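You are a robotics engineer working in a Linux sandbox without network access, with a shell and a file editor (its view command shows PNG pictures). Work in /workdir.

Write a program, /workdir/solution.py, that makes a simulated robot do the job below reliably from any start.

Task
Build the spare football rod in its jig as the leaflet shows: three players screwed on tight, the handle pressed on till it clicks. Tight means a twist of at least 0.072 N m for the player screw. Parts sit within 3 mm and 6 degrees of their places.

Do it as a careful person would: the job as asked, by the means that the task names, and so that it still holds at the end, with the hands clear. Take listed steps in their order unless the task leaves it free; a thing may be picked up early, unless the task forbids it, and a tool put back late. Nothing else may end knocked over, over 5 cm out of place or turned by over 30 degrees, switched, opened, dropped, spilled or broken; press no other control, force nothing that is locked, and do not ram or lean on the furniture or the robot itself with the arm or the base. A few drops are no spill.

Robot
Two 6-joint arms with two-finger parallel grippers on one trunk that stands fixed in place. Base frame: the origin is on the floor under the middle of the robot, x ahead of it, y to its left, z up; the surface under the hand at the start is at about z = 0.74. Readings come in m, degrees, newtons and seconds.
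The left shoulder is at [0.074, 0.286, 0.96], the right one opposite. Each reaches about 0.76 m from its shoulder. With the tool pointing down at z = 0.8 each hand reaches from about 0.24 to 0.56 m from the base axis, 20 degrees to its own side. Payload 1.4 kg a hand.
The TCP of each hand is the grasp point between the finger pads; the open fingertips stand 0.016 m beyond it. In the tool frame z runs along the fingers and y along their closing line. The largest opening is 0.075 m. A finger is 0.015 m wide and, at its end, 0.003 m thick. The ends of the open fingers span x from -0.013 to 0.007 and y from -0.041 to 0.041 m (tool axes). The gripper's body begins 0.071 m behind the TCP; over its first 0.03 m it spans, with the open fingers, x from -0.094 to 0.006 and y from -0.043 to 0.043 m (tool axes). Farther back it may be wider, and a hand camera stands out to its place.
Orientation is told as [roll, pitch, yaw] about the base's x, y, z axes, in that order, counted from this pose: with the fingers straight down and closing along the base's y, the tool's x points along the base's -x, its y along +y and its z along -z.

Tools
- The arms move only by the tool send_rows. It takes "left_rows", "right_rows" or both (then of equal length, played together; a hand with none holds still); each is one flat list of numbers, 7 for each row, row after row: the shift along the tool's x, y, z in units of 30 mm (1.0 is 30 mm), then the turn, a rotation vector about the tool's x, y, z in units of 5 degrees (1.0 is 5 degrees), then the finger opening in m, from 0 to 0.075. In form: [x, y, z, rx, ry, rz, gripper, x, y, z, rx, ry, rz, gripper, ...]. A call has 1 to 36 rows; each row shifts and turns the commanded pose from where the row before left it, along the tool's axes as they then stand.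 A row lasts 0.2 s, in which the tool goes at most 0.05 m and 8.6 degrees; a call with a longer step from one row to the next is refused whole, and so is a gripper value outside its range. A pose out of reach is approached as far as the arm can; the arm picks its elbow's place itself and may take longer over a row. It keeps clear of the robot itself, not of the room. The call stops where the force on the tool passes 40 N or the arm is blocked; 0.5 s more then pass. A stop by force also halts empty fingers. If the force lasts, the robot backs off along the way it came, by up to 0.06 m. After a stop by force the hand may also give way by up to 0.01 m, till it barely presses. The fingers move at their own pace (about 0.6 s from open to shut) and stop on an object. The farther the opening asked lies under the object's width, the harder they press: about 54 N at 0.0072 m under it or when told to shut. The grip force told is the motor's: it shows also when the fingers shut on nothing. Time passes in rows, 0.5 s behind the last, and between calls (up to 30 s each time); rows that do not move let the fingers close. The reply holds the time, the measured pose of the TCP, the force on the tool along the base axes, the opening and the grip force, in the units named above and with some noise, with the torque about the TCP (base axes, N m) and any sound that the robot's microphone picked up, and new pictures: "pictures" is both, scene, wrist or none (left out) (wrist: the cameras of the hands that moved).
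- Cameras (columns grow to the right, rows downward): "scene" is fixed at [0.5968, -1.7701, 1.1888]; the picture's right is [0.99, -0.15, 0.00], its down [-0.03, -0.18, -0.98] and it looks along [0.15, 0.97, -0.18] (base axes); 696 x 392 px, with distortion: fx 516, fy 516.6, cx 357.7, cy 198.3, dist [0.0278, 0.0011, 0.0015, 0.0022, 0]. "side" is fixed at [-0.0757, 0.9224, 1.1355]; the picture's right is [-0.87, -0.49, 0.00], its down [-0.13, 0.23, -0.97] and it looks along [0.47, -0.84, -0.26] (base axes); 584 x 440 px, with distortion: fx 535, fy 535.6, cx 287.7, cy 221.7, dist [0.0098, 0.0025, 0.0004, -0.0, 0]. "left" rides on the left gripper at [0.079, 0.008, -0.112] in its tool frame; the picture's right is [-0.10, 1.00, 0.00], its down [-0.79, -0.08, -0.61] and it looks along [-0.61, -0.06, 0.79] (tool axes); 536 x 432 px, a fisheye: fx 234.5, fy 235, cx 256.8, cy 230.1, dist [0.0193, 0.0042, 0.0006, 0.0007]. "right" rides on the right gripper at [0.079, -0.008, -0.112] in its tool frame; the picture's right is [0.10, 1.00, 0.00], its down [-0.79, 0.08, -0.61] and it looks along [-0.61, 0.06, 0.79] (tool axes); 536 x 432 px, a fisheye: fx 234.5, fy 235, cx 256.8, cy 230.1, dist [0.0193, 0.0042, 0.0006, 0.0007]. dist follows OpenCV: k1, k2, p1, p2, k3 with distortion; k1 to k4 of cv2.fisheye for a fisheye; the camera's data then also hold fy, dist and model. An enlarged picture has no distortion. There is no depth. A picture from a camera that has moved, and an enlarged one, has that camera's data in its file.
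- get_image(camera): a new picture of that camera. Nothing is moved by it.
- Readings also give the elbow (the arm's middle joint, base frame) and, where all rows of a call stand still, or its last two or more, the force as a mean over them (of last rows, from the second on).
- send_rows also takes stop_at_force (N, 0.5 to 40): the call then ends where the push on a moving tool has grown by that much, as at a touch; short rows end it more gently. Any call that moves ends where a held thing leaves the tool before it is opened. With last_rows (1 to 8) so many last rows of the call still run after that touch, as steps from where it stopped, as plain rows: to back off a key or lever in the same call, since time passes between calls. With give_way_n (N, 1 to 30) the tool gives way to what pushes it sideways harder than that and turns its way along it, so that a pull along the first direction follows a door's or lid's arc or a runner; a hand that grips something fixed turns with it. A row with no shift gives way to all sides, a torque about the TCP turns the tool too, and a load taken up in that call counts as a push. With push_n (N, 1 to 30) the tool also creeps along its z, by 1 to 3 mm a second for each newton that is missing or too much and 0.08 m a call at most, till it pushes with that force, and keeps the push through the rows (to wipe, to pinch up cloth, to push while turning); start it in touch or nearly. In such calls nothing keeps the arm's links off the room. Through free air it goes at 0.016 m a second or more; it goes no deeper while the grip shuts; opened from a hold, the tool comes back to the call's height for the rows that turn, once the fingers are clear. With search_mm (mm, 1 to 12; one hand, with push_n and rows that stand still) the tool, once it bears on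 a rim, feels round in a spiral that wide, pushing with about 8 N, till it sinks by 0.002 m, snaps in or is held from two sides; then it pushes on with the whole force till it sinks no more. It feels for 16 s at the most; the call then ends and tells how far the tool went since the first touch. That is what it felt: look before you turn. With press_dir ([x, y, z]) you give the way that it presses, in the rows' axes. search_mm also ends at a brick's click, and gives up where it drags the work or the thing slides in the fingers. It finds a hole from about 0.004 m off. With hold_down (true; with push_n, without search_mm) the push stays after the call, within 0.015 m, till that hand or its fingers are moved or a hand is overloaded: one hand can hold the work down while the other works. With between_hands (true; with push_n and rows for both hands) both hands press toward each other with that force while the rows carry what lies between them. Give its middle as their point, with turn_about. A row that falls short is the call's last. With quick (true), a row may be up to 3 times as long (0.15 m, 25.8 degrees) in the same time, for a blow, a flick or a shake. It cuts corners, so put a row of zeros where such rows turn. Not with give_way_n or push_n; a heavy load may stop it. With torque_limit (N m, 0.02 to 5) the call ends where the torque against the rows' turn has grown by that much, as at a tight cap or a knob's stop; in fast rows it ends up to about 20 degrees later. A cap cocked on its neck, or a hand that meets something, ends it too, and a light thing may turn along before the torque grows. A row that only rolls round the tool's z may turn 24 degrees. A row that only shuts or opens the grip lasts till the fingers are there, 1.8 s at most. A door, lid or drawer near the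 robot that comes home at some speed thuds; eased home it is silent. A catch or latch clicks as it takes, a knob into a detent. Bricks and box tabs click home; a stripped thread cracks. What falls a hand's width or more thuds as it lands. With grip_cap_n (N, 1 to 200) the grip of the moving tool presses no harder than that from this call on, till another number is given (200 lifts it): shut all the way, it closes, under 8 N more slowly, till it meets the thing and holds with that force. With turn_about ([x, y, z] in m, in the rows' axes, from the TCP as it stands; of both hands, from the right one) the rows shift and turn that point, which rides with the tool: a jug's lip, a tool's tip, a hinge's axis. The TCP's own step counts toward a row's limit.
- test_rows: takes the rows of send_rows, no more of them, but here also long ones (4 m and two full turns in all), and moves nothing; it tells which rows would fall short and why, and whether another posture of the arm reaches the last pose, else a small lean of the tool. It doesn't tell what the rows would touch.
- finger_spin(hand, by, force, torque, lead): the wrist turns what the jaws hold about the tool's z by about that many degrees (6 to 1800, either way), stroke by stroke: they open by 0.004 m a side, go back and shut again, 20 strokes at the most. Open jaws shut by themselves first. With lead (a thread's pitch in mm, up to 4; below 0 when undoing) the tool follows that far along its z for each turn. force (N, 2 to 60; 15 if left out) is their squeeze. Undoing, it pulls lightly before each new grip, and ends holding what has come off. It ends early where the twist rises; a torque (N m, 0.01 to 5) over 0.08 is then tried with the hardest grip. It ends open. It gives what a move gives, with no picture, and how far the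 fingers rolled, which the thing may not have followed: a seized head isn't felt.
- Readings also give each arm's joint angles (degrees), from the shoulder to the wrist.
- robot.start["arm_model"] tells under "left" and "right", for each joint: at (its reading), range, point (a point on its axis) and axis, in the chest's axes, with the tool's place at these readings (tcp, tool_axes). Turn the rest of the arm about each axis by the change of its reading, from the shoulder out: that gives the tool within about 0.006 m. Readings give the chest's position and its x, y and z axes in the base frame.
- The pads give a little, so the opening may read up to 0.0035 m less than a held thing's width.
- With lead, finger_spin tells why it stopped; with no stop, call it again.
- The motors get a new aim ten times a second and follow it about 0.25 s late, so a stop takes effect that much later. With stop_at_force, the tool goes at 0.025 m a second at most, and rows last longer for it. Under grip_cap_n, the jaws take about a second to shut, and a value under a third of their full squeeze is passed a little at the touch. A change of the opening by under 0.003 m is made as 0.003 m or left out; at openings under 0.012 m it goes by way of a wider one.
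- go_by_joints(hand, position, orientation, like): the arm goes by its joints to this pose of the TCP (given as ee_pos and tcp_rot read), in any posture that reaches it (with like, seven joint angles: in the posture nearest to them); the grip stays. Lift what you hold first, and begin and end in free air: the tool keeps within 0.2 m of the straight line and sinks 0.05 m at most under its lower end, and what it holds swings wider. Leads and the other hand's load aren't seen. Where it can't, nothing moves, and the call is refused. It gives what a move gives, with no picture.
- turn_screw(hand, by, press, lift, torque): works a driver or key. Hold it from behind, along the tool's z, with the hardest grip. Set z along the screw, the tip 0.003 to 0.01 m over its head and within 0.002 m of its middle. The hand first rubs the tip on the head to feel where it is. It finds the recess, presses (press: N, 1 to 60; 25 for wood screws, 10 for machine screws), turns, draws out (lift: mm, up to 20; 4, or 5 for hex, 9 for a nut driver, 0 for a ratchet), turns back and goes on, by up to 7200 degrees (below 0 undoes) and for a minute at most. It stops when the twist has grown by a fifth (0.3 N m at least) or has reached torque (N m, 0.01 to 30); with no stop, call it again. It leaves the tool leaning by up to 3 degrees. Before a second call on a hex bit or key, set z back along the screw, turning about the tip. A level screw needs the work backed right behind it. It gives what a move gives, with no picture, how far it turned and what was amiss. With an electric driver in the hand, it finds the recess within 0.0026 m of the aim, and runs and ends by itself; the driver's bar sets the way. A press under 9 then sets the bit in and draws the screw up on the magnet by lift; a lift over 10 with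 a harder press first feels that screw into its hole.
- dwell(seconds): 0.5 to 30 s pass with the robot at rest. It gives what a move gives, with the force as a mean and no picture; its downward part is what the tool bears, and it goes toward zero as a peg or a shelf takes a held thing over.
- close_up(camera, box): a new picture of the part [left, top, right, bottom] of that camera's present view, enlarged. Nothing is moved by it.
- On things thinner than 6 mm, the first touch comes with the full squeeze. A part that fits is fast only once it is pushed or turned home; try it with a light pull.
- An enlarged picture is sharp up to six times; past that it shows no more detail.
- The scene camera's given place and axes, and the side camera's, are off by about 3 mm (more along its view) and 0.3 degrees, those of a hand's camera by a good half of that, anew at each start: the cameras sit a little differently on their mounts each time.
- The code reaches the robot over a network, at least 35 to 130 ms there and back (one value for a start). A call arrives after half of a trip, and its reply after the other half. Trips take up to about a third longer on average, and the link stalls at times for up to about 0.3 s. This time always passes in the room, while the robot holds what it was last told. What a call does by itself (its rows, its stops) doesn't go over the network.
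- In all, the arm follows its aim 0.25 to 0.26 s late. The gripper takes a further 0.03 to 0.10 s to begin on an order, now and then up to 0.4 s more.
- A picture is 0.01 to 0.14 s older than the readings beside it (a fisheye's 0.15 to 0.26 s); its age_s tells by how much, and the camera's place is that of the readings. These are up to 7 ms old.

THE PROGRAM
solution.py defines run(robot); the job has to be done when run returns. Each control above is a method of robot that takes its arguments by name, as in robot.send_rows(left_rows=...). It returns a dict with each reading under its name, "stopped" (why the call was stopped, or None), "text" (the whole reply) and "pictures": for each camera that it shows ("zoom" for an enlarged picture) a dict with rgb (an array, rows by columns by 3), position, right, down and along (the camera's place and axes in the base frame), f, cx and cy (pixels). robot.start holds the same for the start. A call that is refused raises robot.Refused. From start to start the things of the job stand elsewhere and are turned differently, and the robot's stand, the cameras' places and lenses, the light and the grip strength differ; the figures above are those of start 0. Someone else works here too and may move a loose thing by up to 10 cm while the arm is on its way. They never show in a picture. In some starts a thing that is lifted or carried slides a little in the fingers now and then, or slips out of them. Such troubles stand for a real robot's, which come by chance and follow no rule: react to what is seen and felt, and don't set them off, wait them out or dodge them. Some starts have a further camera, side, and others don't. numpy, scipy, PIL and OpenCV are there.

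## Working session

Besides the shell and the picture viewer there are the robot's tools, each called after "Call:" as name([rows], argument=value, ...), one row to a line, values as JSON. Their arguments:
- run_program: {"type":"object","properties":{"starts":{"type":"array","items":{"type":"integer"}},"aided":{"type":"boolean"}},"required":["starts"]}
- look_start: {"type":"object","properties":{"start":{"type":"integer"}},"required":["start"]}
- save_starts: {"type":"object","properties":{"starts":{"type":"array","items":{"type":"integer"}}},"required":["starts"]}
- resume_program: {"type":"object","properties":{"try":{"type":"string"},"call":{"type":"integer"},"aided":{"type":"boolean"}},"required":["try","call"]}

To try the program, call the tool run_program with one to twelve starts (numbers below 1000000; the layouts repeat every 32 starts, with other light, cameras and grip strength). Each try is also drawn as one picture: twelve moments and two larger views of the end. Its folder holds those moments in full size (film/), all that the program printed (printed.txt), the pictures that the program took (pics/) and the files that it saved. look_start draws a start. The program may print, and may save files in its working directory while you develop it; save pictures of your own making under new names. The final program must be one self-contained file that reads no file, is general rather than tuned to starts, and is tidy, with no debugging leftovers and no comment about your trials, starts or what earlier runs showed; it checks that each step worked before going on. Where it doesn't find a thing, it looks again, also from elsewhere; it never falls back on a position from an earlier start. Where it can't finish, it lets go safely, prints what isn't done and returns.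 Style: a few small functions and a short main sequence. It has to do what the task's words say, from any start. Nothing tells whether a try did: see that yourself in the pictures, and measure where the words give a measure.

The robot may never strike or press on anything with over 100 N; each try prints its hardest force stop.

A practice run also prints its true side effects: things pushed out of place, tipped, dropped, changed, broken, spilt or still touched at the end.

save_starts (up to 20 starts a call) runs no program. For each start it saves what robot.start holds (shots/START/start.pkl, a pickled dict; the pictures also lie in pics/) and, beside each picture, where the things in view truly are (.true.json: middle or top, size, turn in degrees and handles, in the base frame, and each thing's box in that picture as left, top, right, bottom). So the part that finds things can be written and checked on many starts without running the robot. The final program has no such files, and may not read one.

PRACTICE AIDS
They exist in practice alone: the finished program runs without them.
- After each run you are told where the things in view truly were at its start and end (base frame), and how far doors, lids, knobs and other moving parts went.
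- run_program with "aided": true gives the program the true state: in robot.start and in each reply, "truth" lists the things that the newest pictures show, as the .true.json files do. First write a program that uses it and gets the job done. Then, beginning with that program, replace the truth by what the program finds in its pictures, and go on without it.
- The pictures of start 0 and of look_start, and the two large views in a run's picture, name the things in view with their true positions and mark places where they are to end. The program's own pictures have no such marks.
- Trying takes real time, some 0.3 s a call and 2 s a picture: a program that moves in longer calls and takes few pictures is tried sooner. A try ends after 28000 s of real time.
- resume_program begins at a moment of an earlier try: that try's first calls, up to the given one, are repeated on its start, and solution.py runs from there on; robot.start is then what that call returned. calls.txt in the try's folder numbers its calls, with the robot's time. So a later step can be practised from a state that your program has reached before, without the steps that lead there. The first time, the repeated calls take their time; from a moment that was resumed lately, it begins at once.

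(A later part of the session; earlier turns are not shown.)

```bash
cd /workdir && cat src/a_geometry.py src/b_vision.py src/c_shapes.py
```

```text
"""Builds the spare football rod in its jig: back halves, rod, front halves, screws, handle.

Everything is placed in the jig's frame: the origin lies on the rod's line in the middle nest,
x points to the players' heads, y along the rod to the stop and z up. Lengths are in m and angles
in degrees, but shapes are written in mm. Parts are found by fitting their outlines to the hand
cameras' pictures; the jig's outline tells each arm where it truly is.
"""
import copy
import itertools
import time

import cv2
import numpy as np
from scipy.spatial.transform import Rotation

MM = 0.001
X, Y, Z = np.eye(3)
DOWN = np.diag([-1.0, 1.0, -1.0])
TABLE, BOARD = -44 * MM, -14 * MM
NEAR, FAR = np.array([-0.22, -0.63]), np.array([0.25, 0.53])
NESTS = (190 * MM, 0.0, -190 * MM)


class Trouble(Exception):
    """A step did not work."""


# ---------------------------------------------------------------- geometry

def unit(v):
    v = np.asarray(v, float)
    return v / np.maximum(np.linalg.norm(v, axis=-1, keepdims=True), 1e-12)


def pose(R=np.eye(3), p=(0, 0, 0)):
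    T = np.zeros(np.broadcast_shapes(np.shape(R)[:-2], np.shape(p)[:-1]) + (4, 4))
    T[..., :3, :3], T[..., :3, 3], T[..., 3, 3] = R, p, 1
    return T


def shift(x=0, y=0, z=0):
    return pose(p=np.stack(np.broadcast_arrays(x, y, z), -1))


def turn(axis, degrees):
    angle = np.radians(degrees)[..., None, None]
    cross = np.cross(np.eye(3), axis)
    return pose(np.eye(3) + np.sin(angle) * cross + (1 - np.cos(angle)) * cross @ cross)


def inv(T):
    R = np.swapaxes(T[..., :3, :3], -1, -2)
    return pose(R, -(R @ T[..., :3, 3:])[..., 0])


def apply(T, points):
    return np.asarray(points) @ np.swapaxes(T[..., :3, :3], -1, -2) + (T[:3, 3] if T.ndim == 2 else T[..., None, :3, 3])


def twist(move):
    """The pose that a shift and a rotation vector (radians) give."""
    return pose(Rotation.from_rotvec(move[..., 3:]).as_matrix(), move[..., :3])


def untwist(T):
    return np.concatenate([T[..., :3, 3], Rotation.from_matrix(T[..., :3, :3]).as_rotvec()], -1)


def apart(A, B):
    """Distance and angle between two poses."""
    move = untwist(inv(A) @ B)
    return np.linalg.norm(move[..., :3], axis=-1), np.degrees(np.linalg.norm(move[..., 3:], axis=-1))


def between(A, B, steps):
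    """Poses along the straight way from A to B, without A."""
    return A @ twist(np.outer(np.arange(1, steps + 1) / steps, untwist(inv(A) @ B)))


def heading(T):
    return np.degrees(np.arctan2(T[..., 1, 0], T[..., 0, 0]))


def doubt(mm, degrees):
    """The covariance of a pose that is unsure by so much along and about its axes."""
    return np.diag(np.r_[np.ones(3) * mm * MM, np.radians(np.ones(3) * degrees)] ** 2)


def carried(T):
    """The matrix that retells a small move of a frame for the frame that lies at T in it."""
    R = T[:3, :3].T
    return np.block([[R, -R @ np.cross(np.eye(3), T[:3, 3])], [np.zeros((3, 3)), R]])


def round_about(point, radius):
    return np.asarray(point) + radius * np.array([X, -X, Y, -Y])


def upward(T):
    """The steepest way along the jaws' faces."""
    return unit(Z - T[..., 2:3, 1] * T[..., :3, 1])


def hand_at(tip, yaw=0, tilt=0, lean=0):
    """The tool's pose with its fingertips at `tip`; tilt leans it over its camera, lean along its jaws."""
    return pose(p=tip) @ turn(Z, yaw) @ turn(X, lean) @ turn(Y, -np.asarray(tilt)) @ pose(DOWN) @ shift(z=-TIP)


# ---------------------------------------------------------------- kinematics

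TIP = 16 * MM
SHOULDERS = {'left': (0.06, 0.3, 0.96), 'right': (0.06, -0.3, 0.96)}
UPPER, FORE, CRANK = 0.264, np.hypot(0.06, 0.245), np.arctan2(0.06, 0.245)
LINKS = ((Z, (0, 0, 0)), (Y, (0.02, 0, 0)), (Y, (0, 0, UPPER)), (Y, (-0.06, 0, 0.245)), (-X, (0, 0, 0.074)), (Z, (0, 0, 0)))
FLANGE = np.array([0.044, 0, 0.1663])
LIMITS = np.array([[-100, -30, 28, -84, -84, -115], [100, 110, 162, 85, 84, 115]])


def frames(q):
    """The frame of each joint and of the tool, from the shoulder."""
    chain = [np.eye(4)]
    for k, (axis, offset) in enumerate(LINKS):
        chain.append(chain[-1] @ pose(p=offset) @ turn(axis, q[..., k]))
    return chain[1:] + [chain[-1] @ pose(p=FLANGE)]


def forward(q):
    return frames(q)[-1]


def inverse(T):
    """Joint angles for a tool pose told from the shoulder; out of reach, the elbow comes out straight."""
    wrist = T[..., :3, 3] - T[..., :3, :3] @ FLANGE
    yaw = np.degrees(np.arctan2(wrist[..., 1], wrist[..., 0]))
    local = turn(Z, -yaw) @ T
    pitch = np.arctan2(local[..., 0, 2], local[..., 2, 2]) % (2 * np.pi)
    side = np.degrees(np.arcsin(np.clip(local[..., 1, 2], -1, 1)))
    roll = heading(turn(X, side) @ turn(Y, -np.degrees(pitch)) @ local)
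    out = np.hypot(wrist[..., 0], wrist[..., 1]) - 0.02 - 0.074 * np.sin(pitch)
    up = wrist[..., 2] - 0.074 * np.cos(pitch)
    bend = np.arccos(np.clip((out ** 2 + up ** 2 - UPPER ** 2 - FORE ** 2) / (2 * UPPER * FORE), -1, 1))
    shoulder = np.degrees(np.arctan2(out, up) - np.arctan2(FORE * np.sin(bend), UPPER + FORE * np.cos(bend)))
    elbow = np.degrees(bend + CRANK)
    return np.stack([yaw, shoulder, elbow, np.degrees(pitch) - shoulder - elbow, side, roll], -1)


def jacobian(q):
    """The tool's small moves, in its own axes, for a degree of each joint."""
    return untwist(inv(forward(q)) @ forward(q + 0.01 * np.eye(6))).T / 0.01


def spare(q):
    """How many degrees the joints keep from their limits."""
    return np.minimum(q - LIMITS[0], LIMITS[1] - q).min(-1)


# ---------------------------------------------------------------- outlines and how they are fitted

ANY, DARK, LIGHT = (0, 0, 0), (-.58, -.58, -.58), (.58, .58, .58)
BLUE, WARM, RED = (-.9, -.2, .5), (.7, 0, -.7), (.5, -.9, -.4)


class Shape:
    """A thing's edges and solid boxes. An edge point holds its place, its tangent, the normals of the two
    faces that meet there, the radius of their fillet and how the thing's colour differs from what lies behind."""

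    def __init__(self, step=2.0):
        self.step, self.rows, self.solids, self.dark = step, np.zeros((0, 16)), [], []

    def add(self, points, tangent, n1, n2, radius, tone):
        columns = [points * MM, tangent, n1, n2, [radius * MM], tone]
        self.rows = np.vstack([self.rows, np.hstack([np.broadcast_to(c, (len(points), np.shape(c)[-1])) for c in columns])])

    def edge(self, a, b, n1, n2, radius=0, tone=ANY, step=None):
        a, b = np.array(a, float), np.array(b, float)
        n = max(1, int(np.linalg.norm(b - a) / (step or self.step) + 0.37))
        self.add(a + np.outer((np.arange(n) + 0.5) / n, b - a), unit(b - a), unit(n1), unit(n2), radius, tone)

    def solid(self, a, b, inset=0):
        self.solids.append(np.array([np.minimum(a, b) + inset, np.maximum(a, b) - inset]) * MM)

    def box(self, a, b, radius=0, tone=ANY, step=None):
        self.solid(a, b, 0.35 * radius)
        if tone == DARK:
            self.dark.append(self.solids[-1])
        corner = np.array([np.minimum(a, b) + radius, np.maximum(a, b) - radius], float)
        for (j, k), sj, sk in itertools.product(((1, 2), (2, 0), (0, 1)), (0, 1), (0, 1)):
            ends = corner.copy()
            ends[:, j], ends[:, k] = corner[sj, j], corner[sk, k]
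            self.edge(*ends, np.eye(3)[j] * (2 * sj - 1), np.eye(3)[k] * (2 * sk - 1), radius, tone, step)

    def ring(self, centre, radius, normal=Z, tone=ANY, n=16, hole=False):
        """The rim of a round face, or of a hole in a face."""
        u = unit(np.cross(normal, (0.3, 0.5, 0.7)))
        angle = np.arange(n)[:, None] * 2 * np.pi / n
        out = np.cos(angle) * u + np.sin(angle) * np.cross(normal, u)
        self.add(centre + radius * out, np.cross(normal, out), normal, unit(normal + 0.01 * out) if hole else out, 0, tone)

    def tube(self, a, b, radius, tone=ANY, step=None):
        u = unit(np.cross(np.subtract(b, a), (0.3, 0.5, 0.7)))
        v = np.cross(unit(np.subtract(b, a)), u)
        for n1, n2 in ((u, v), (v, -u), (-u, -v), (-v, u)):
            self.edge(a, b, n1, n2, radius, tone, step)


def project(lens, points):
    """The pixels of points that are told in the camera's own axes."""
    off = np.maximum(np.linalg.norm(points[..., :2], axis=-1, keepdims=True), 1e-9)
    if lens.get('model') == 'fisheye':
        angle = np.arctan2(off, points[..., 2:])
        out = angle * np.polyval(np.r_[lens['dist'][::-1], 1], angle ** 2)
    else:
        out = off / np.maximum(points[..., 2:], MM)
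    return points[..., :2] / off * out * (lens['f'], lens.get('fy', lens['f'])) + (lens['cx'], lens['cy'])


def sample(image, pixels):
    return cv2.remap(image, pixels.astype(np.float32), None, cv2.INTER_LINEAR, borderMode=cv2.BORDER_REPLICATE)


class View:
    """A picture, the pose `eye` of its camera, and the pixels that the hand leaves `free`."""

    def __init__(self, picture, eye):
        self.lens, self.eye = picture, eye
        self.rgb = picture['rgb'].astype(np.float32)
        self.free = np.zeros(self.rgb.shape[:2], np.uint8)
        self.free[3:-3, 3:-3] = 1

    def project(self, points):
        return project(self.lens, (points - self.eye[:3, 3]) @ self.eye[:3, :3])

    def sees(self, pixels):
        rows, columns = self.free.shape
        return self.free[np.clip(pixels[..., 1], 0, rows - 1).astype(int), np.clip(pixels[..., 0], 0, columns - 1).astype(int)] > 0

    def cover(self, points, margin):
        """Leaves out what the hull of these points hides."""
        hull = cv2.convexHull(np.clip(self.project(points), -3000, 3000).astype(np.int32))
        cv2.fillConvexPoly(self.free, hull, 0)
        cv2.polylines(self.free, [hull], True, 0, 2 * margin)

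    def without(self, things):
        """A copy that also leaves out what these things cover."""
        view = copy.copy(self)
        view.free = self.free.copy()
        for T, (low, high) in ((T, solid) for shape, T in things for solid in shape.solids):
            points = apply(T, grid(low - 3 * MM, high + 3 * MM, 0.05))
            ahead = apply(inv(self.eye), points)[:, 2] > 0.03
            if ahead.any():
                view.cover(points[ahead], 1)
        return view

    def plan(self, low, high, z, step):
        """The level plane at z as seen from above: its points, their colours and which of them are in view."""
        x, y = np.meshgrid(np.arange(low[0], high[0], step), np.arange(low[1], high[1], step), indexing='ij')
        points = np.stack([x, y, np.full(x.shape, z)], -1)
        pixels = self.project(points)
        return points, sample(self.rgb, pixels), self.sees(pixels)


def behind(points, eye, solids, inset):
    """Which of the points one of the boxes hides from the eye."""
    if not len(solids):
        return np.zeros(len(points), bool)
    t = (np.array(solids) + [[inset], [-inset]] - points[:, None, None]) / ((eye - points)[:, None, None] + 1e-12)
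    near, far = t.min(2).max(2), t.max(2).min(2)
    return ((near < far) & (far > 0) & (near < 1)).any(1)


def outline(view, shape, T, others=()):
    """The edge points that show when the shape lies at T: place on the shape, pixel, outward normal, tone."""
    eye = apply(inv(T), view.eye[:3, 3])
    rows = shape.rows[view.sees(view.project(apply(T, shape.rows[:, :3])))]
    points, tangent, n1, n2, radius, tone = np.split(rows, [3, 6, 9, 12, 13], 1)
    ray = unit(eye - points)
    f1, f2 = (n1 * ray).sum(1), (n2 * ray).sum(1)
    rim, hole = f1 * f2 < 0, ((n1 * n2).sum(1) > 0.99) & (f1 > 0.15)
    crease = (np.minimum(f1, f2) > 0.12) & (radius[:, 0] == 0)
    out = unit(np.cross(tangent, ray))
    out *= np.sign((out * np.where(hole[:, None], n2 - n1, n1 + n2)).sum(1, keepdims=True) + 1e-15)
    points = points + radius * out
    pixels = view.project(apply(T, points))
    normal = unit(view.project(apply(T, points + 0.1 * MM * tangent)) - pixels)[:, ::-1] * (1, -1)
    normal *= np.sign((normal * (view.project(apply(T, points + 0.1 * MM * out)) - pixels)).sum(1, keepdims=True))
    keep = (rim | hole | crease) & view.sees(pixels) & (np.abs((ray * tangent).sum(1)) < 0.96)
    keep[keep] = ~behind(points[keep], eye, shape.solids, 0.25 * MM)
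    black = keep & (tone == DARK).all(1) & ~hole
    keep[black] = ~behind((points + 0.6 * MM * out)[black], (points - 0.03 * ray)[black], shape.dark, 0)
    for other, place in others:
        keep[keep] = ~behind(apply(inv(place) @ T, points[keep]), apply(inv(place), view.eye[:3, 3]), other.solids, -0.5 * MM)
    return points[keep], pixels[keep], normal[keep], (tone * (rim | hole)[:, None])[keep]


def motion(view, T, points, pixels):
    """How the points' pixels follow each of the six small moves of the shape."""
    return np.moveaxis(view.project(apply(T @ twist(np.eye(6) * 1e-5), points)) - pixels, 0, -1) / 1e-5


def contrast(step, tone):
    """How much a colour step, inside less outside, looks like the edge that is expected."""
    return np.where(tone.any(-1), np.maximum((step * tone).sum(-1), 0), 0.7 * np.linalg.norm(step, axis=-1))


def search(view, shape, T, unsure, others=(), tries=1500):
    """Places a shape roughly: ever narrower random tries, scored on ever sharper copies of the picture."""
    rng = np.random.default_rng(0)
    seen = outline(view, shape, T, others)
    if len(seen[0]) < 10:
        return T
    pick = rng.permutation(len(seen[0]))[:160]
    points, pixels, normal, tone = (part[pick] for part in seen)
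    spread = np.linalg.cholesky(unsure)
    follow = motion(view, T, points, pixels) @ spread
    width = np.sqrt((follow ** 2).sum((1, 2)).mean() / 2)
    moves = np.vstack([np.zeros(6), rng.normal(size=(tries, 6))])
    for shrink in (0.4, 0.2, 0.1, 0.05):
        blur = float(np.clip(width * shrink * 0.5, 1.2, 7))
        image = cv2.GaussianBlur(view.rgb, (0, 0), blur * 0.7)
        at = pixels + np.einsum('nij,mj->mni', follow, moves)
        strength = contrast(sample(image, at - blur * normal) - sample(image, at + blur * normal), tone)
        best = moves[np.argsort(0.003 * (moves ** 2).sum(1) - (strength / (strength + 40)).mean(1))[:15]]
        moves = np.vstack([best, best[rng.integers(15, size=tries // 2)] + rng.normal(size=(tries // 2, 6)) * shrink])
    return T @ twist(spread @ best[0])


def peaks(view, pixels, normal, tone, reach):
    """The edges of the picture that lie across each outline point: their offsets and strengths (0 to 1)."""
    k = np.arange(-reach - 2, reach + 3)
    line = pixels[:, None] + k[:, None] * normal[:, None]
    colour = sum(sample(view.rgb, line + side * normal[:, None, ::-1] * (1, -1)) for side in (-1.5, 0, 1.5)) / 3
    step = contrast(colour[:, :-2] - colour[:, 2:], tone[:, None])
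    before, here, after = step[:, :-2], step[:, 1:-1], step[:, 2:]
    top = (here >= before) & (here > after) & (here > 4)
    offset = k[2:-2] + 0.5 * (after - before) / np.maximum(2 * here - before - after, 1e-6)
    return top * offset, top * here / (here + 15) * np.sqrt(here / (here.max(1, keepdims=True) + 1e-6))


def fit(view, shape, T, unsure, others=(), rough=True):
    """Places a shape on the picture's edges. Gives its pose, the share of its outline that was found,
    and the information that the picture holds about the pose."""
    start, prior = T, np.linalg.inv(unsure)
    if rough:
        T = search(view, shape, T, unsure, others)
    for reach in (8, 5, 3):
        points, pixels, normal, tone = outline(view, shape, T, others)
        if len(points) < 10:
            return start, 0.0, np.zeros((6, 6))
        follow = np.einsum('ni,nij->nj', normal, motion(view, T, points, pixels))
        offset, strength = peaks(view, pixels, normal, tone, reach)
        gone, move = untwist(inv(start) @ T), np.zeros(6)
        for width in np.geomspace(reach * 0.6, max(0.6, reach * 0.2), 6):
            weight = strength * np.exp(-0.5 * ((offset - (follow @ move)[:, None]) / width) ** 2)
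            weight /= (weight.sum(1, keepdims=True) + 0.15) * max(1.0, width) ** 2
            information = follow.T * weight.sum(1) @ follow
            move = np.linalg.solve(information + prior, follow.T @ (weight * offset).sum(1) - prior @ gone)
        T = T @ twist(move)
    found = ((np.abs(offset - (follow @ move)[:, None]) < 1.3) & (strength > 0.25)).any(1)
    return T, found.mean(), information


# ---------------------------------------------------------------- the things' shapes

def jig_shape():
    shape = Shape(3)
    for y in np.array(NESTS) / MM:
        for side in (1, -1):
            shape.box((-21.9, y + side * 15.5, -14), (22.45, y + side * 20.4, -8.75), 0.9, DARK)
            shape.box((17.55, y + side * 11.4, -14), (22.45, y + side * 15.5, -8.75), 0.9, DARK)
            shape.box((-76.55, y + side * 11.5, -14), (-62.15, y + side * 15.95, -2.75), 0.9, DARK)
        shape.box((-81.45, y - 15.95, -14), (-76.55, y + 15.95, -2.75), 0.9, DARK)
        shape.box((-76.55, y - 11, -14), (-58, y + 11, -8), 0.7, DARK)
    for y in (-222, 246):
        shape.solid((-93, y, -44), (50, y + 32, -32))
    shape.box((-92, -234.9, -32), (50, 289.9, -14), 1.6, ANY, 6)
    shape.box((-19.8, 270.8, -14), (20, 287.9, 13.8), 1.5, WARM)
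    return shape


def half_shape(up):
    """A player's front (up = 1) or back (-1) half, from the rod's line on its parting face, head to x."""
    shape, top = Shape(), up * 14
    shape.box((-76, -10.9, 0), (-61.4, 10.9, up * 8), 0.2, DARK)
    shape.box((-61.4, -7.75, 0), (-37.1, 7.75, up * 6.6), 1.4, BLUE)
    shape.box((-37.1, -12.5, 0), (-22.2, 12.5, up * 10.5), 1.7, LIGHT)
    shape.solid((-22.2, -15, up * 8.2), (17, 15, top))
    shape.solid((17, -8, 0), (34, 8, up * 7))
    for x, out in ((-22.2, -X), (17, X)):
        groove = out[0] * 8.2
        shape.solid((x, -15, 0), (groove, 15, top))
        shape.edge((x, -15, 0), (x, 15, 0), out, -up * Z, 0, BLUE)
        shape.edge((x, -15, top), (x, 15, top), out, up * Z, 0, BLUE)
        shape.edge((groove, -15, 0), (groove, 15, 0), -out, -up * Z)
        for side in (1, -1):
            shape.edge((x, side * 15, 0), (x, side * 15, top), out, side * Y, 0, BLUE)
            shape.edge((x, side * 15, 0), (groove, side * 15, 0), -up * Z, side * Y, 0, BLUE)
    for side in (1, -1):
        shape.edge((-22.2, side * 15, top), (17, side * 15, top), up * Z, side * Y, 0, BLUE)
    if up > 0:
        shape.ring((0, 0, 14), 2.7, Z, DARK, 16, hole=True)
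        for x, out in ((-18.7, -X), (-13.4, X)):
            shape.edge((x, -14, 14), (x, 14, 14), Z, Z + 0.01 * out, 0, LIGHT, 1.5)
    else:
        shape.ring((0, 0, -7.7), 3.8, Z, WARM, 16, hole=True)
        shape.ring((26.1, 0, 0), 9.85, Z, ANY, 24)
    return shape


def handle_shape():
    """The handle, from its middle, with the bore to x."""
    shape = Shape(3)
    sides = turn(X, np.arange(-1, 8) * 45.0)[:, :3, 1]
    corners = turn(X, np.arange(9) * 45.0 - 22.5)[:, :3, 1] / np.cos(np.pi / 8)
    for before, side, a, b in zip(sides, sides[1:], corners, corners[1:]):
        shape.edge(15.6 * a - 45.9 * X, 15.6 * a + 48.1 * X, before, side, 0, WARM, 5)
        for out, length, radius in ((X, 48.1, 14.2), (-X, 45.9, 12)):
            shape.edge(15.6 * a + length * out, 15.6 * b + length * out, side, side + out, 0, WARM)
            shape.edge(radius * a + 50 * out, radius * b + 50 * out, out, side + out, 0, WARM)
    shape.solid((-47, -15, -6.4), (47, 15, 6.4))
    shape.solid((-47, -10.9, -10.9), (47, 10.9, 10.9))
    shape.solid((-47, -6.4, -15), (47, 6.4, 15))
    return shape


def rod_shape():
    """The rod, from its middle hole, with the plain end to x. It mirrors the room: only its holes and its ring show well."""
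    shape = Shape(1.5)
    shape.solid((-330, -7.4, -3), (270, 7.4, 3))
    shape.solid((-330, -5.6, -5.6), (270, 5.6, 5.6))
    shape.solid((-330, -3, -7.4), (270, 3, 7.4))
    shape.tube((-284.6, 0, 0), (-274.7, 0, 0), 8, RED)
    out = turn(X, np.arange(0, 360, 12.0))[:, :3, 1]
    for x, away in ((-284.6, -X), (-274.7, X)):
        shape.add(x * X + 8 * out, np.cross(X, out), out, unit(out + 0.01 * away), 0, RED)
    away = turn(Z, np.arange(0, 360, 15.0))[:, :3, 0]
    out = away * Y * 3 / 8 + np.sqrt(1 - (away[:, 1:2] * 3 / 8) ** 2) * Z
    for x in np.array(NESTS) / MM:
        shape.add(8 * out + (x + 3 * away) * X, unit(np.cross(out, away)), out, unit(out + 0.01 * away), 0, ANY)
    return shape


def end_shape():
    """The end of the rod that stands out of the jig, in the jig's frame."""
    shape = Shape(2)
    shape.tube((0, -328.5, 0), (0, -240, 0), 8)
    shape.tube((0, -284.6, 0), (0, -274.7, 0), 8, RED, 0.7)
    shape.ring((0, -330, 0), 6.8, -Y, ANY, 48)
    out = turn(Y, np.arange(0, 360, 8.0))[:, :3, 0]
    for y, away in ((-284.6, -Y), (-274.7, Y)):
        shape.add(y * Y + 8 * out, np.cross(Y, out), out, unit(out + 0.01 * away), 0, RED)
    return shape


def rest_shape(shape):
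    """Adds the rod's rest to a shape, in the frame of the rod that lies in it."""
    shape.box((-230, -16, -22), (170, 16, -18), 1.5, WARM, 4)
    for x, side in itertools.product((-230, 150), (1, -1)):
        shape.box((x, side * 8, -18), (x + 20, side * 16, 0.9), 0.5, WARM)
    return shape


def screw_shape():
    """A screw, from the top of its head, with the tip to x."""
    shape = Shape(1)
    shape.tube((1, 0, 0), (4, 0, 0), 4.45, ANY, 0.5)
    shape.tube((4.5, 0, 0), (30.3, 0, 0), 2.4, ANY, 0.7)
    for x, radius, normal in ((0, 3.4, -X), (4, 4.45, X), (31, 1.85, X)):
        shape.ring((x, 0, 0), radius, normal, ANY, 24)
    shape.solid((0.3, -3.3, -3.3), (3.9, 3.3, 3.3))
    shape.solid((4, -1.8, -1.8), (30.8, 1.8, 1.8))
    return shape


def block_shape(*boxes, tone=WARM):
    shape = Shape(4)
    for low, high in boxes:
        shape.box(low, high, 0, tone)
    return shape


def tips_shape(opening):
    """The fingertips as the hand's own camera sees them."""
    shape = Shape(1)
    for side in (1, -1):
        y = side * opening / MM / 2
        shape.edge((6, y + side * 3, 14), (6, y + side * 6.5, -10), X, side * Y, 0, DARK)
        shape.edge((6, y + side * 0.5, 16), (6, y + side * 2.5, 16), X, Z, 0, DARK, 0.25)
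        shape.edge((-8, y, 13), (-30, y, -9), -side * Y, Z - X, 0, DARK)
    return shape


JIG, BACK, FRONT, HANDLE, SCREW = jig_shape(), half_shape(-1), half_shape(1), handle_shape(), screw_shape()
ROD_HOME = turn(Z, 90)
ROD, ROD_END, ROD_REST, RESTING_ROD = rod_shape(), end_shape(), rest_shape(Shape()), rest_shape(rod_shape())
SCREW_BLOCK = block_shape(((-20, -50, -20), (20, 50, 0)))
TOOL_BLOCK = block_shape(((-52, -35, -70), (52, 35, 0)))
TOOL_BLOCK.solid((-30, -30, 0), (30, 30, 165))
SCREWDRIVER = block_shape(((-50, -17, -15), (55, 17, 17)), ((55, -7, -15), (160, 7, 4)))
LEAFLET = block_shape(*(((20 * k, -260, 0), (200, 260, 35 * k + 25)) for k in range(8)))
UNSEEN = block_shape(((-300, -750, 0), (250, 650, 40)), ((230, -750, 0), (400, 650, 270)), ((0, -560, 0), (130, -400, 235)))
FINGER = np.array([(x, y, z) for z, back, thick in ((16, -6, 3), (-12, -34, 6.5), (-45, -70, 19), (-71, -94, 30))
                   for x in (6, back) for y in (0, thick)]) * MM
PALM = np.array(list(itertools.product((-94, 6), (-62, 62), (-71, -130)))) * MM
CAMERA = np.array([79, 0, -112]) * MM


def grid(low, high, step):
    """Points on the faces of a box."""
    points = np.array(list(itertools.product(*(np.linspace(a, b, int(np.ceil((b - a) / step)) + 1) for a, b in zip(low, high)))))
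    return points[(np.isclose(points, low) | np.isclose(points, high)).any(1)]


BLADE = np.array([(x, y, z) for z in np.array([16, 13, 10, 6, 2, -3, -8, -14, -22, -32, -45, -58]) * MM
                  for back, thick in [[np.interp(-z, -FINGER[3::4, 2], FINGER[3::4, k]) for k in (0, 1)]]
                  for x in np.linspace(6 * MM, back, 4) for y in (0, thick)])
WRIST = np.vstack([grid(PALM.min(0), PALM.max(0), 0.034), grid((-0.075, -0.03, -0.2), (-0.013, 0.03, -0.13), 0.035),
                   CAMERA + grid((-0.012, -0.02, -0.012), (0.012, 0.02, 0.012), 0.024), CAMERA - (0.04, 0, 0)])


def finger(side, opening, points=FINGER):
    return (points + opening / 2 * Y) * (1, side, 1)
```

```bash
cd /workdir && cat src/d_arm.py src/e_bench.py
```

```text
# ---------------------------------------------------------------- an arm

STICTION = np.array([0.28, 0.85, 0.5, 0.35, 0.45, 0.45])
PLAY = np.array([0.18, 0, 0, 0, 0, 0.2])
STIFFNESS = np.array([80, 80, 70, 20, 10, 10])
FLAT = np.array([1, 1, 0, 0, 0, 1])
SHAKE = np.array([0, 0, 0, 0, 1.5, 1.5])
DRIFT = doubt(1.0, 0.4)
STRIDE = np.array([1.5, 1.5, 1.5, 2.5, 2.5, 3.5])
BASE, OFFSET, SAG, MOUNT, REST = (slice(a, b) for a, b in ((0, 3), (3, 9), (9, 12), (12, 18), (18, 24)))


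def camera_axes(picture):
    return Rotation.from_matrix(np.array([picture['right'], picture['down'], picture['along']]).T).as_matrix()


def yielding(q, load):
    """How far the joints yield when the tool exerts a load: a force, and the point on the tool where it acts."""
    force = load[0] @ forward(q)[:3, :3]
    return np.degrees(np.degrees(np.r_[force, np.cross(load[1], force)] @ jacobian(q)) / STIFFNESS)


class Arm:
    """An arm with its camera. Its readings are off, so a Kalman filter, fed with views of the jig and the fingers,
    keeps an `error`: the shoulder's place, the joints' offsets and sag, the camera's seat, and a rest that drifts."""

    def __init__(self, robot, hand):
        self.robot, self.hand, self.opening, self.parked = robot, hand, 0.075, False
        self.side, self.heard = 1 if hand == 'left' else -1, ''
        self.held, self.hold, self.wide = None, np.eye(4), 0.075
        self.error = np.r_[np.subtract(SHOULDERS[hand], (0.5, 0.15, 0.74 - TABLE)), np.zeros(6), 0.15, 0.5, 0.8, np.zeros(12)]
        self.unsure = np.diag(np.r_[0.1, 0.1, 0.005, 1, 1, 1, 3, 3, 3, 0.3, 0.4, 0.4,
                                    np.diag(doubt((2, 2, 3), 0.35)) ** 0.5, np.diag(DRIFT) ** 0.5] ** 2)
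        self.q, self.slack = None, np.zeros(6)
        self.read(robot.start)
        self.command, self.aim, self.load = forward(self.q), self.q, np.zeros((2, 3))
        self.lens = robot.start['pictures'][hand]
        self.seat = pose(self.told[:3, :3].T @ camera_axes(self.lens), CAMERA + self.side * 7.7 * MM * Y)

    def call(self, control, **arguments):
        try:
            reply = getattr(self.robot, control)(**arguments)
        except self.robot.Refused as refusal:
            raise Trouble('the robot refused: %s' % refusal)
        self.heard += str(reply.get('heard') or '')
        return reply

    def read(self, reply):
        self.reply, self.width = reply, reply[self.hand + '_grip_width']
        R = Rotation.from_euler('xyz', reply[self.hand + '_tcp_rot'], degrees=True).as_matrix()
        self.told = pose(R @ DOWN, reply[self.hand + '_ee_pos'])
        q = inverse(pose(p=-np.array(SHOULDERS[self.hand])) @ self.told)
        if self.q is not None:
            self.slack = np.clip(self.slack - (q - self.q), -PLAY, PLAY)
            distance, angle = apart(forward(self.q), forward(q))
            keep = np.r_[np.ones(18), np.full(6, np.exp(-(distance + angle * 0.003) / 0.2))]
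            self.error *= keep
            self.unsure *= np.outer(keep, keep)
            self.unsure[REST, REST] += DRIFT * (1 - keep[-1] ** 2) + doubt(0.2, 0.05)
        self.q = q
        self.carry()

    def carry(self):
        if self.held:
            self.held.T = self.tool @ self.hold

    def bend(self, q, error):
        """What the joints' true angles have beyond their readings."""
        return error[..., OFFSET] + error[..., SAG] * np.sin(np.radians(q[..., 1:4].cumsum(-1))) @ np.eye(6)[1:4]

    def at(self, q, error=None):
        """Where the tool truly is at these readings."""
        error = self.error if error is None else error
        return pose(p=error[..., BASE]) @ forward(q + self.bend(q, error)) @ twist(error[..., REST])

    def joints(self, T):
        """The readings at which the tool truly is at T."""
        q = inverse(pose(p=-self.error[BASE]) @ T @ inv(twist(self.error[REST])))
        return q - self.bend(q - self.bend(q, self.error), self.error)

    @property
    def tool(self):
        return self.at(self.q + self.slack)

    def mount(self, error):
        return self.seat @ twist(error[..., MOUNT])

    def camera(self, error):
        return self.at(self.q + self.slack, error) @ self.mount(error)

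    def effect(self, shown):
        """How a pose that depends on `error` follows each part of it."""
        return untwist(inv(shown(self.error)) @ shown(self.error + 1e-6 * np.eye(24))).T / 1e-6

    def doubt_of(self, T):
        """How unsure the arm is of where a thing that lies at T shows in its pictures."""
        effect = self.effect(lambda error: inv(self.camera(error)) @ T)
        return effect @ self.unsure @ effect.T

    def learn(self, shown, seen, information):
        """Takes in the pose `seen` that a picture gives for what `shown` works out from the error."""
        noise = np.linalg.inv(information + np.linalg.inv(doubt(1000, 300))) + doubt(0.1, 0.05)
        before = self.error.copy()
        for _ in range(3):
            effect = self.effect(shown)
            gain = self.unsure @ effect.T @ np.linalg.inv(effect @ self.unsure @ effect.T + noise)
            self.error = before + gain @ (untwist(inv(shown(self.error)) @ seen) + effect @ (self.error - before))
        self.unsure -= gain @ effect @ self.unsure
        self.carry()

    def reaches(self, q):
        """Whether these readings keep within the joints' ranges and off the beam under the shoulders."""
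        x, _, z = np.moveaxis(apply(forward(q), [(-0.044, 0, -0.06), CAMERA]), -1, 0)
        return (spare(q) > 0) & (np.hypot(x + 0.01, np.maximum(z + 0.182, 0)) > (0.205, 0.15)).all(-1)

    def rows(self, way):
        """The rows that lead the commanded pose through these poses. The robot rounds each; the next makes up for it."""
        rows, command = [], self.command
        for goal in way:
            distance, angle = apart(command, goal)
            for T in between(command, goal, int(max(distance / 0.048, angle / 8.4)) + 1):
                move = untwist(inv(command) @ T)
                move = np.r_[move[:3].round(4), np.radians(np.degrees(move[3:]).round(2))]
                command = command @ twist(move)
                rows.append((np.r_[move[:3] / 0.03, np.degrees(move[3:]) / 5, self.opening], command))
        return rows

    def send(self, aims, opening=None, load=None, **options):
        """Commands joint angles, one after the other, ahead by as much as the joints yield to the load, which changes evenly."""
        self.opening = self.opening if opening is None else opening
        aims = np.atleast_2d(aims)
        loads = np.linspace(self.load, self.load if load is None else load, len(aims) + 1)[1:]
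        rows = self.rows(forward(aims + [yielding(*both) for both in zip(aims, loads)]))
        self.aim, self.load = aims[-1], loads[-1]
        for first in range(0, len(rows), 36):
            numbers, commands = map(np.array, zip(*rows[first:first + 36]))
            order = {self.hand + '_rows': numbers.ravel().tolist()}
            if apart(self.command, commands)[0].max() > 0.03 and 'fall short' in self.call('test_rows', **order)['text']:
                raise Trouble('the arm cannot go that way')
            self.read(self.call('send_rows', **order, **options))
            self.command = commands[-1]
            if self.reply['stopped']:
                reason = self.reply['stopped']
                self.relax()
                raise Trouble('the arm was stopped: %s' % reason)
            if self.held and self.width < 2 * MM:
                raise Trouble('it slipped out of the hand')

    def relax(self):
        """Commands the very pose that is read."""
        self.command, self.aim, self.load = forward(self.q), self.q, np.zeros((2, 3))
        self.read(self.call('go_by_joints', hand=self.hand, position=self.reply[self.hand + '_ee_pos'],
                            orientation=self.reply[self.hand + '_tcp_rot']))

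    def follow(self, way, opening=None, **options):
        """Goes through these readings, each joint commanded ahead by as much as it sticks."""
        aims, lead, rest = [], np.clip(self.aim - self.q, -STICTION, STICTION), self.q + self.slack
        for q in way:
            moving = np.abs(q - rest) > 0.1
            lead = np.where(moving, np.sign(q - rest) * (0.9 * STICTION + PLAY), lead)
            rest = np.where(moving, q, rest)
            aims.append(q + lead)
        self.send(aims, opening, **options)

    def glide(self, T, opening=None, step=0.012, **options):
        """Goes straight to T."""
        distance, angle = apart(self.tool, T)
        way = self.joints(between(self.tool, T, int(max(distance / step, angle / 5)) + 1))
        if spare(way).min() < -2.5:
            raise Trouble('a pose is out of reach')
        self.follow(way, opening, **options)

    def peck(self, goal, hold, back):
        """Backs off and comes afresh, always in the same manner, so that the frame at `hold` on the tool misses the goal
        by much the same each time; gives that miss. The first joint is too coarse for small steps: the wrist stands in."""
        q, top = (self.joints(pose(p=step) @ goal @ inv(hold)) for step in (0 * back, back))
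        lead = np.where(np.abs(q - top) > 0.3, 0.8 * np.sign(q - top) * STICTION, -0.17 * SHAKE)
        gap = self.q[0] + self.slack[0] - q[0]
        if abs(gap) < 0.35 and lead[0] == 0:
            follow = carried(hold) @ jacobian(q) * np.array([[1], [1], [1], [0.02], [0.02], [0.05]])
            step = np.r_[self.aim[0] - q[0], -gap * np.linalg.lstsq(follow[:, 1:], follow[:, 0], rcond=None)[0]]
        else:
            step = np.eye(6)[0] * -np.sign(gap) * (lead[0] == 0) * (0.8 * STICTION + PLAY)
        way = [top - lead + SHAKE] * 2 + [top - lead] * 2 + list(np.linspace(top, q, 5)[1:] + lead)
        self.send(way + step)
        return untwist(inv(goal) @ self.tool @ hold)

    def land(self, T, tolerance, touch=False):
        """Brings the tool to T, within the tolerance if a few tries do it; with `touch`, its fingertips feel for the table there."""
        tip, miss = pose(T[:3, :3].T, TIP * Z), np.zeros(6)
        learnt = FLAT if touch else np.ones(6)
        for gain in (0.7, 0.5, 0.4, 0.3, 0.3, 0.3):
            miss += gain * learnt * (self.peck(T @ tip @ twist(-miss) @ shift(z=-5 * MM * touch), tip, 20 * MM * upward(T)) - miss)
            if np.linalg.norm((untwist(inv(T @ tip) @ self.tool @ tip) * learnt)[:3]) < tolerance:
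                break

    def grip(self, opening):
        self.send([self.aim] * 3, opening)

    def look(self, points=None, margin=12):
        """The camera's whole picture, or an enlarged one of these points."""
        time.sleep(0.25)
        if points is None:
            picture = self.call('get_image', camera=self.hand)['pictures'][self.hand]
        else:
            size = np.array(self.lens['rgb'].shape[1::-1])
            pixels = np.clip(project(self.lens, apply(inv(self.camera(self.error)), points)), 0, size)
            half = np.clip(np.ptp(pixels, axis=0).max() / 2 + margin, 40, 150)
            middle = np.clip((pixels.min(0) + pixels.max(0)) / 2, half * 0.8, size - half * 0.8)
            box = np.clip([middle - half, middle + half], 0, size).astype(int).ravel().tolist()
            picture = self.call('close_up', camera=self.hand, box=box)['pictures']['zoom']
        aside = pose((self.told @ self.seat)[:3, :3].T @ camera_axes(picture))
        view = View(picture, self.camera(self.error) @ aside)
        view.aside, margin = aside, int(picture['f'] / 90) + 1
        for side, k in itertools.product((1, -1), (0, 4, 8)):
            view.cover(apply(self.tool, finger(side, self.width)[k:k + 8]), margin)
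        view.cover(apply(self.tool, PALM), margin)
        return view

    def fix(self, view, others=(), shape=JIG, guess=np.eye(4), unsure=None):
        """Finds the jig in the view and learns from it where the tool is; says whether that worked."""
        unsure = 2 * self.doubt_of(np.eye(4)) if unsure is None else unsure
        if len(outline(view, shape, guess, others)[0]) < 35:
            return False
        seen, share, information = fit(view, shape, guess, unsure, others)
        note('fix', view, Thing(shape, guess), seen, share)
        if share < 0.55:
            return False
        self.learn(lambda error: inv(self.camera(error)), inv(self.camera(self.error)) @ seen, information / 4)
        view.eye = self.camera(self.error) @ view.aside
        return True

    def find_fingers(self):
        """Learns from the open fingertips how the camera truly sits on the hand."""
        view = self.look(apply(self.tool, [(0, side * 0.045, z) for side in (1, -1) for z in (TIP, -0.02)]))
        view.free[3:-3, 3:-3] = 1
        seen, share, information = fit(view, tips_shape(self.width), self.tool, doubt(2, 0.3))
        if share > 0.6:
            self.learn(lambda error: inv(self.mount(error)), inv(self.camera(self.error)) @ seen, information / 16)
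        return share > 0.6


# ---------------------------------------------------------------- the bench and the ways over it

ABOVE, LEFT, RIGHT, NEARSIDE = (0, -15), (-70, 20), (70, 20), (0, 25)


class Thing:
    def __init__(self, shape, T):
        self.shape, self.T, self.placed, self.troubles = shape, T, False, 0

    def __iter__(self):
        return iter((self.shape, self.T))

    def boxes(self):
        return [apply(self.T, list(itertools.product(*solid.T))) for solid in self.shape.solids]

    def skin(self):
        return np.vstack([grid(*solid, 0.012) for solid in self.shape.solids])


class Relief:
    """How high things stand over each mm of the table, with three widths of margin."""
    CORNER, SIZE = np.array([-0.45, -0.85]), np.array([900, 1700])

    def __init__(self, things):
        top = np.full(self.SIZE, TABLE - 1.5 * MM, np.float32)
        for box in sorted((box for thing in things for box in thing.boxes()), key=lambda box: box[:, 2].max()):
            cv2.fillConvexPoly(top, cv2.convexHull(self.cell(box)[:, ::-1].astype(np.int32)), box[:, 2].max())
        self.tight, self.easy, self.wide = (cv2.dilate(top, np.ones((n, n), np.uint8)) for n in (2, 7, 25))
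        self.wide += 6 * MM

    def cell(self, points):
        return np.clip((points[..., :2] - self.CORNER) / MM + 0.5, 0, self.SIZE - 1).astype(int)

    def room(self, heights, points):
        """How far each set of points stays above the things."""
        cell = self.cell(points)
        return (points[..., 2] - heights[cell[..., 0], cell[..., 1]]).min(-1)

    def admits(self, arm, q, opening, heights, load=None):
        """Whether the arm is in reach and clear at each of these readings; the fingers and their load keep over `heights`."""
        fine = arm.reaches(q)
        tool, chain = arm.at(q[fine]), frames(q[fine] + arm.error[OFFSET])
        forearm = np.linspace(chain[2][..., :3, 3], chain[3][..., :3, 3], 8, axis=-2) + arm.error[BASE] - 0.05 * Z
        opening = np.broadcast_to(opening, fine.shape)[fine, None, None]
        parts = [(heights, apply(tool, finger(side, opening, BLADE))) for side in (1, -1)] + [(self.wide, apply(tool, WRIST)), (self.wide, forearm)]
        fine[fine] = np.all([self.room(*part) > 0 for part in parts + ([] if load is None else [(heights, apply(tool, load))])], 0)
        return fine


class Bench:
    """The two arms and all that is known to be on the table."""

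    def __init__(self, robot):
        self.arms = [Arm(robot, 'left'), Arm(robot, 'right')]
        self.things, self.busy, self.sides, self.rng = [], None, [ABOVE, RIGHT, LEFT, NEARSIDE], np.random.default_rng(0)
        self.jig, self.unseen = self.add(JIG, np.eye(4)), self.add(UNSEEN, shift(z=TABLE))

    def add(self, shape, T):
        self.things.append(Thing(shape, T))
        return self.things[-1]

    def all(self, shape):
        return [thing for thing in self.things if thing.shape is shape]

    def loose(self, shape):
        return [thing for thing in self.all(shape) if not thing.placed]

    def lacks(self, shape):
        return len(self.all(shape)) < (3 if shape in (BACK, FRONT, SCREW) else 1)

    def but(self, *skip):
        return [thing for thing in self.things if thing not in skip]

    def travel(self, arm, *goals):
        """Takes the arm to the first of these readings to which there is a clear way; the other arm makes room."""
        for other in self.arms:
            if other is not arm and not other.parked:
                self.park(other)
        self.route(arm, goals)
        arm.parked = False

    def park(self, arm):
        self.route(arm, [np.array([55 * arm.side, 0, 105, 75, 0, 0.0])])
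        arm.parked = True

    def route(self, arm, goals):
        relief, up = Relief(self.but(arm.held)), np.array([0, -1, 0, 0.5, 0, 0])
        load = apply(arm.hold, arm.held.skin()) if arm.held else None
        for goal, size in itertools.product(goals, (0, 2, 4, 7, 11, 16, 24, 34)):
            detours = size * (up + 0.45 * self.rng.normal(size=(24, 2, 6)) * (np.arange(24) > 0)[:, None, None])
            for detour in detours[:1 if size == 0 else None]:
                corners = [arm.q, *(detour + [arm.q, goal]), goal]
                way = np.vstack([np.linspace(a, b, int(np.abs((b - a) / STRIDE).max()) + 2)[1:] for a, b in zip(corners, corners[1:])])
                middle = np.minimum(*(apart(forward(way), forward(q))[0] for q in (arm.q, goal))) > 0.02
                if (relief.admits(arm, way[middle], arm.width, relief.wide, load).all()
                        and relief.admits(arm, way[:-1][~middle[:-1]][1:], arm.width, relief.tight, load).all()):
                    return arm.follow(np.vstack([way[1:-1:2], goal]))
        raise Trouble('no clear way was found')

    def fix(self, arm, view):
        return arm.fix(view, self.but(self.jig, self.unseen))

    def look_at(self, point, distance, radius, side=ABOVE, arms=None):
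        """An enlarged view round a point, from as near as an arm gets to that `side`: the hand's yaw and tilt."""
        relief, best = Relief(self.things), []
        for arm in arms or self.arms:
            bearing = np.degrees(np.arctan2(*(point - arm.error[BASE])[1::-1]))
            yaw, tilt = (a.ravel() for a in np.meshgrid(np.arange(-90, 91, 15.0), np.arange(-20, 51, 5.0)))
            hands = hand_at(np.zeros(3), bearing + yaw, tilt)
            sight = apply(hands, CAMERA + np.linspace(0, distance, 60)[:, None] * unit((-0.27, 0, 1)))
            hands, sight = pose(p=point - sight[:, -1]) @ hands, sight + point - sight[:, -1:]
            q = arm.joints(hands)
            cost = np.abs(tilt - side[1]) + 0.15 * np.abs(yaw - side[0]) + 8 * arm.parked
            hidden = relief.room(relief.wide - 6 * MM, np.where(sight[..., 2:] > point[2] + 0.018, sight, sight[:, :1]))
            cost += np.clip(-hidden / MM * 3, 0, 30) + 1000 * ~(relief.admits(arm, q, arm.width, relief.wide) & (spare(q) > 4))
            best.append((cost.min(), q[np.argsort(cost)[:min(8, np.sum(cost < 1000))]], arm))
        cost, q, arm = min(best, key=lambda b: b[0])
        if cost > 1000:
            raise Trouble('no arm can look there')
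        self.travel(arm, *q)
        view = arm.look(round_about(point, radius))
        self.fix(arm, view)
        return view
```

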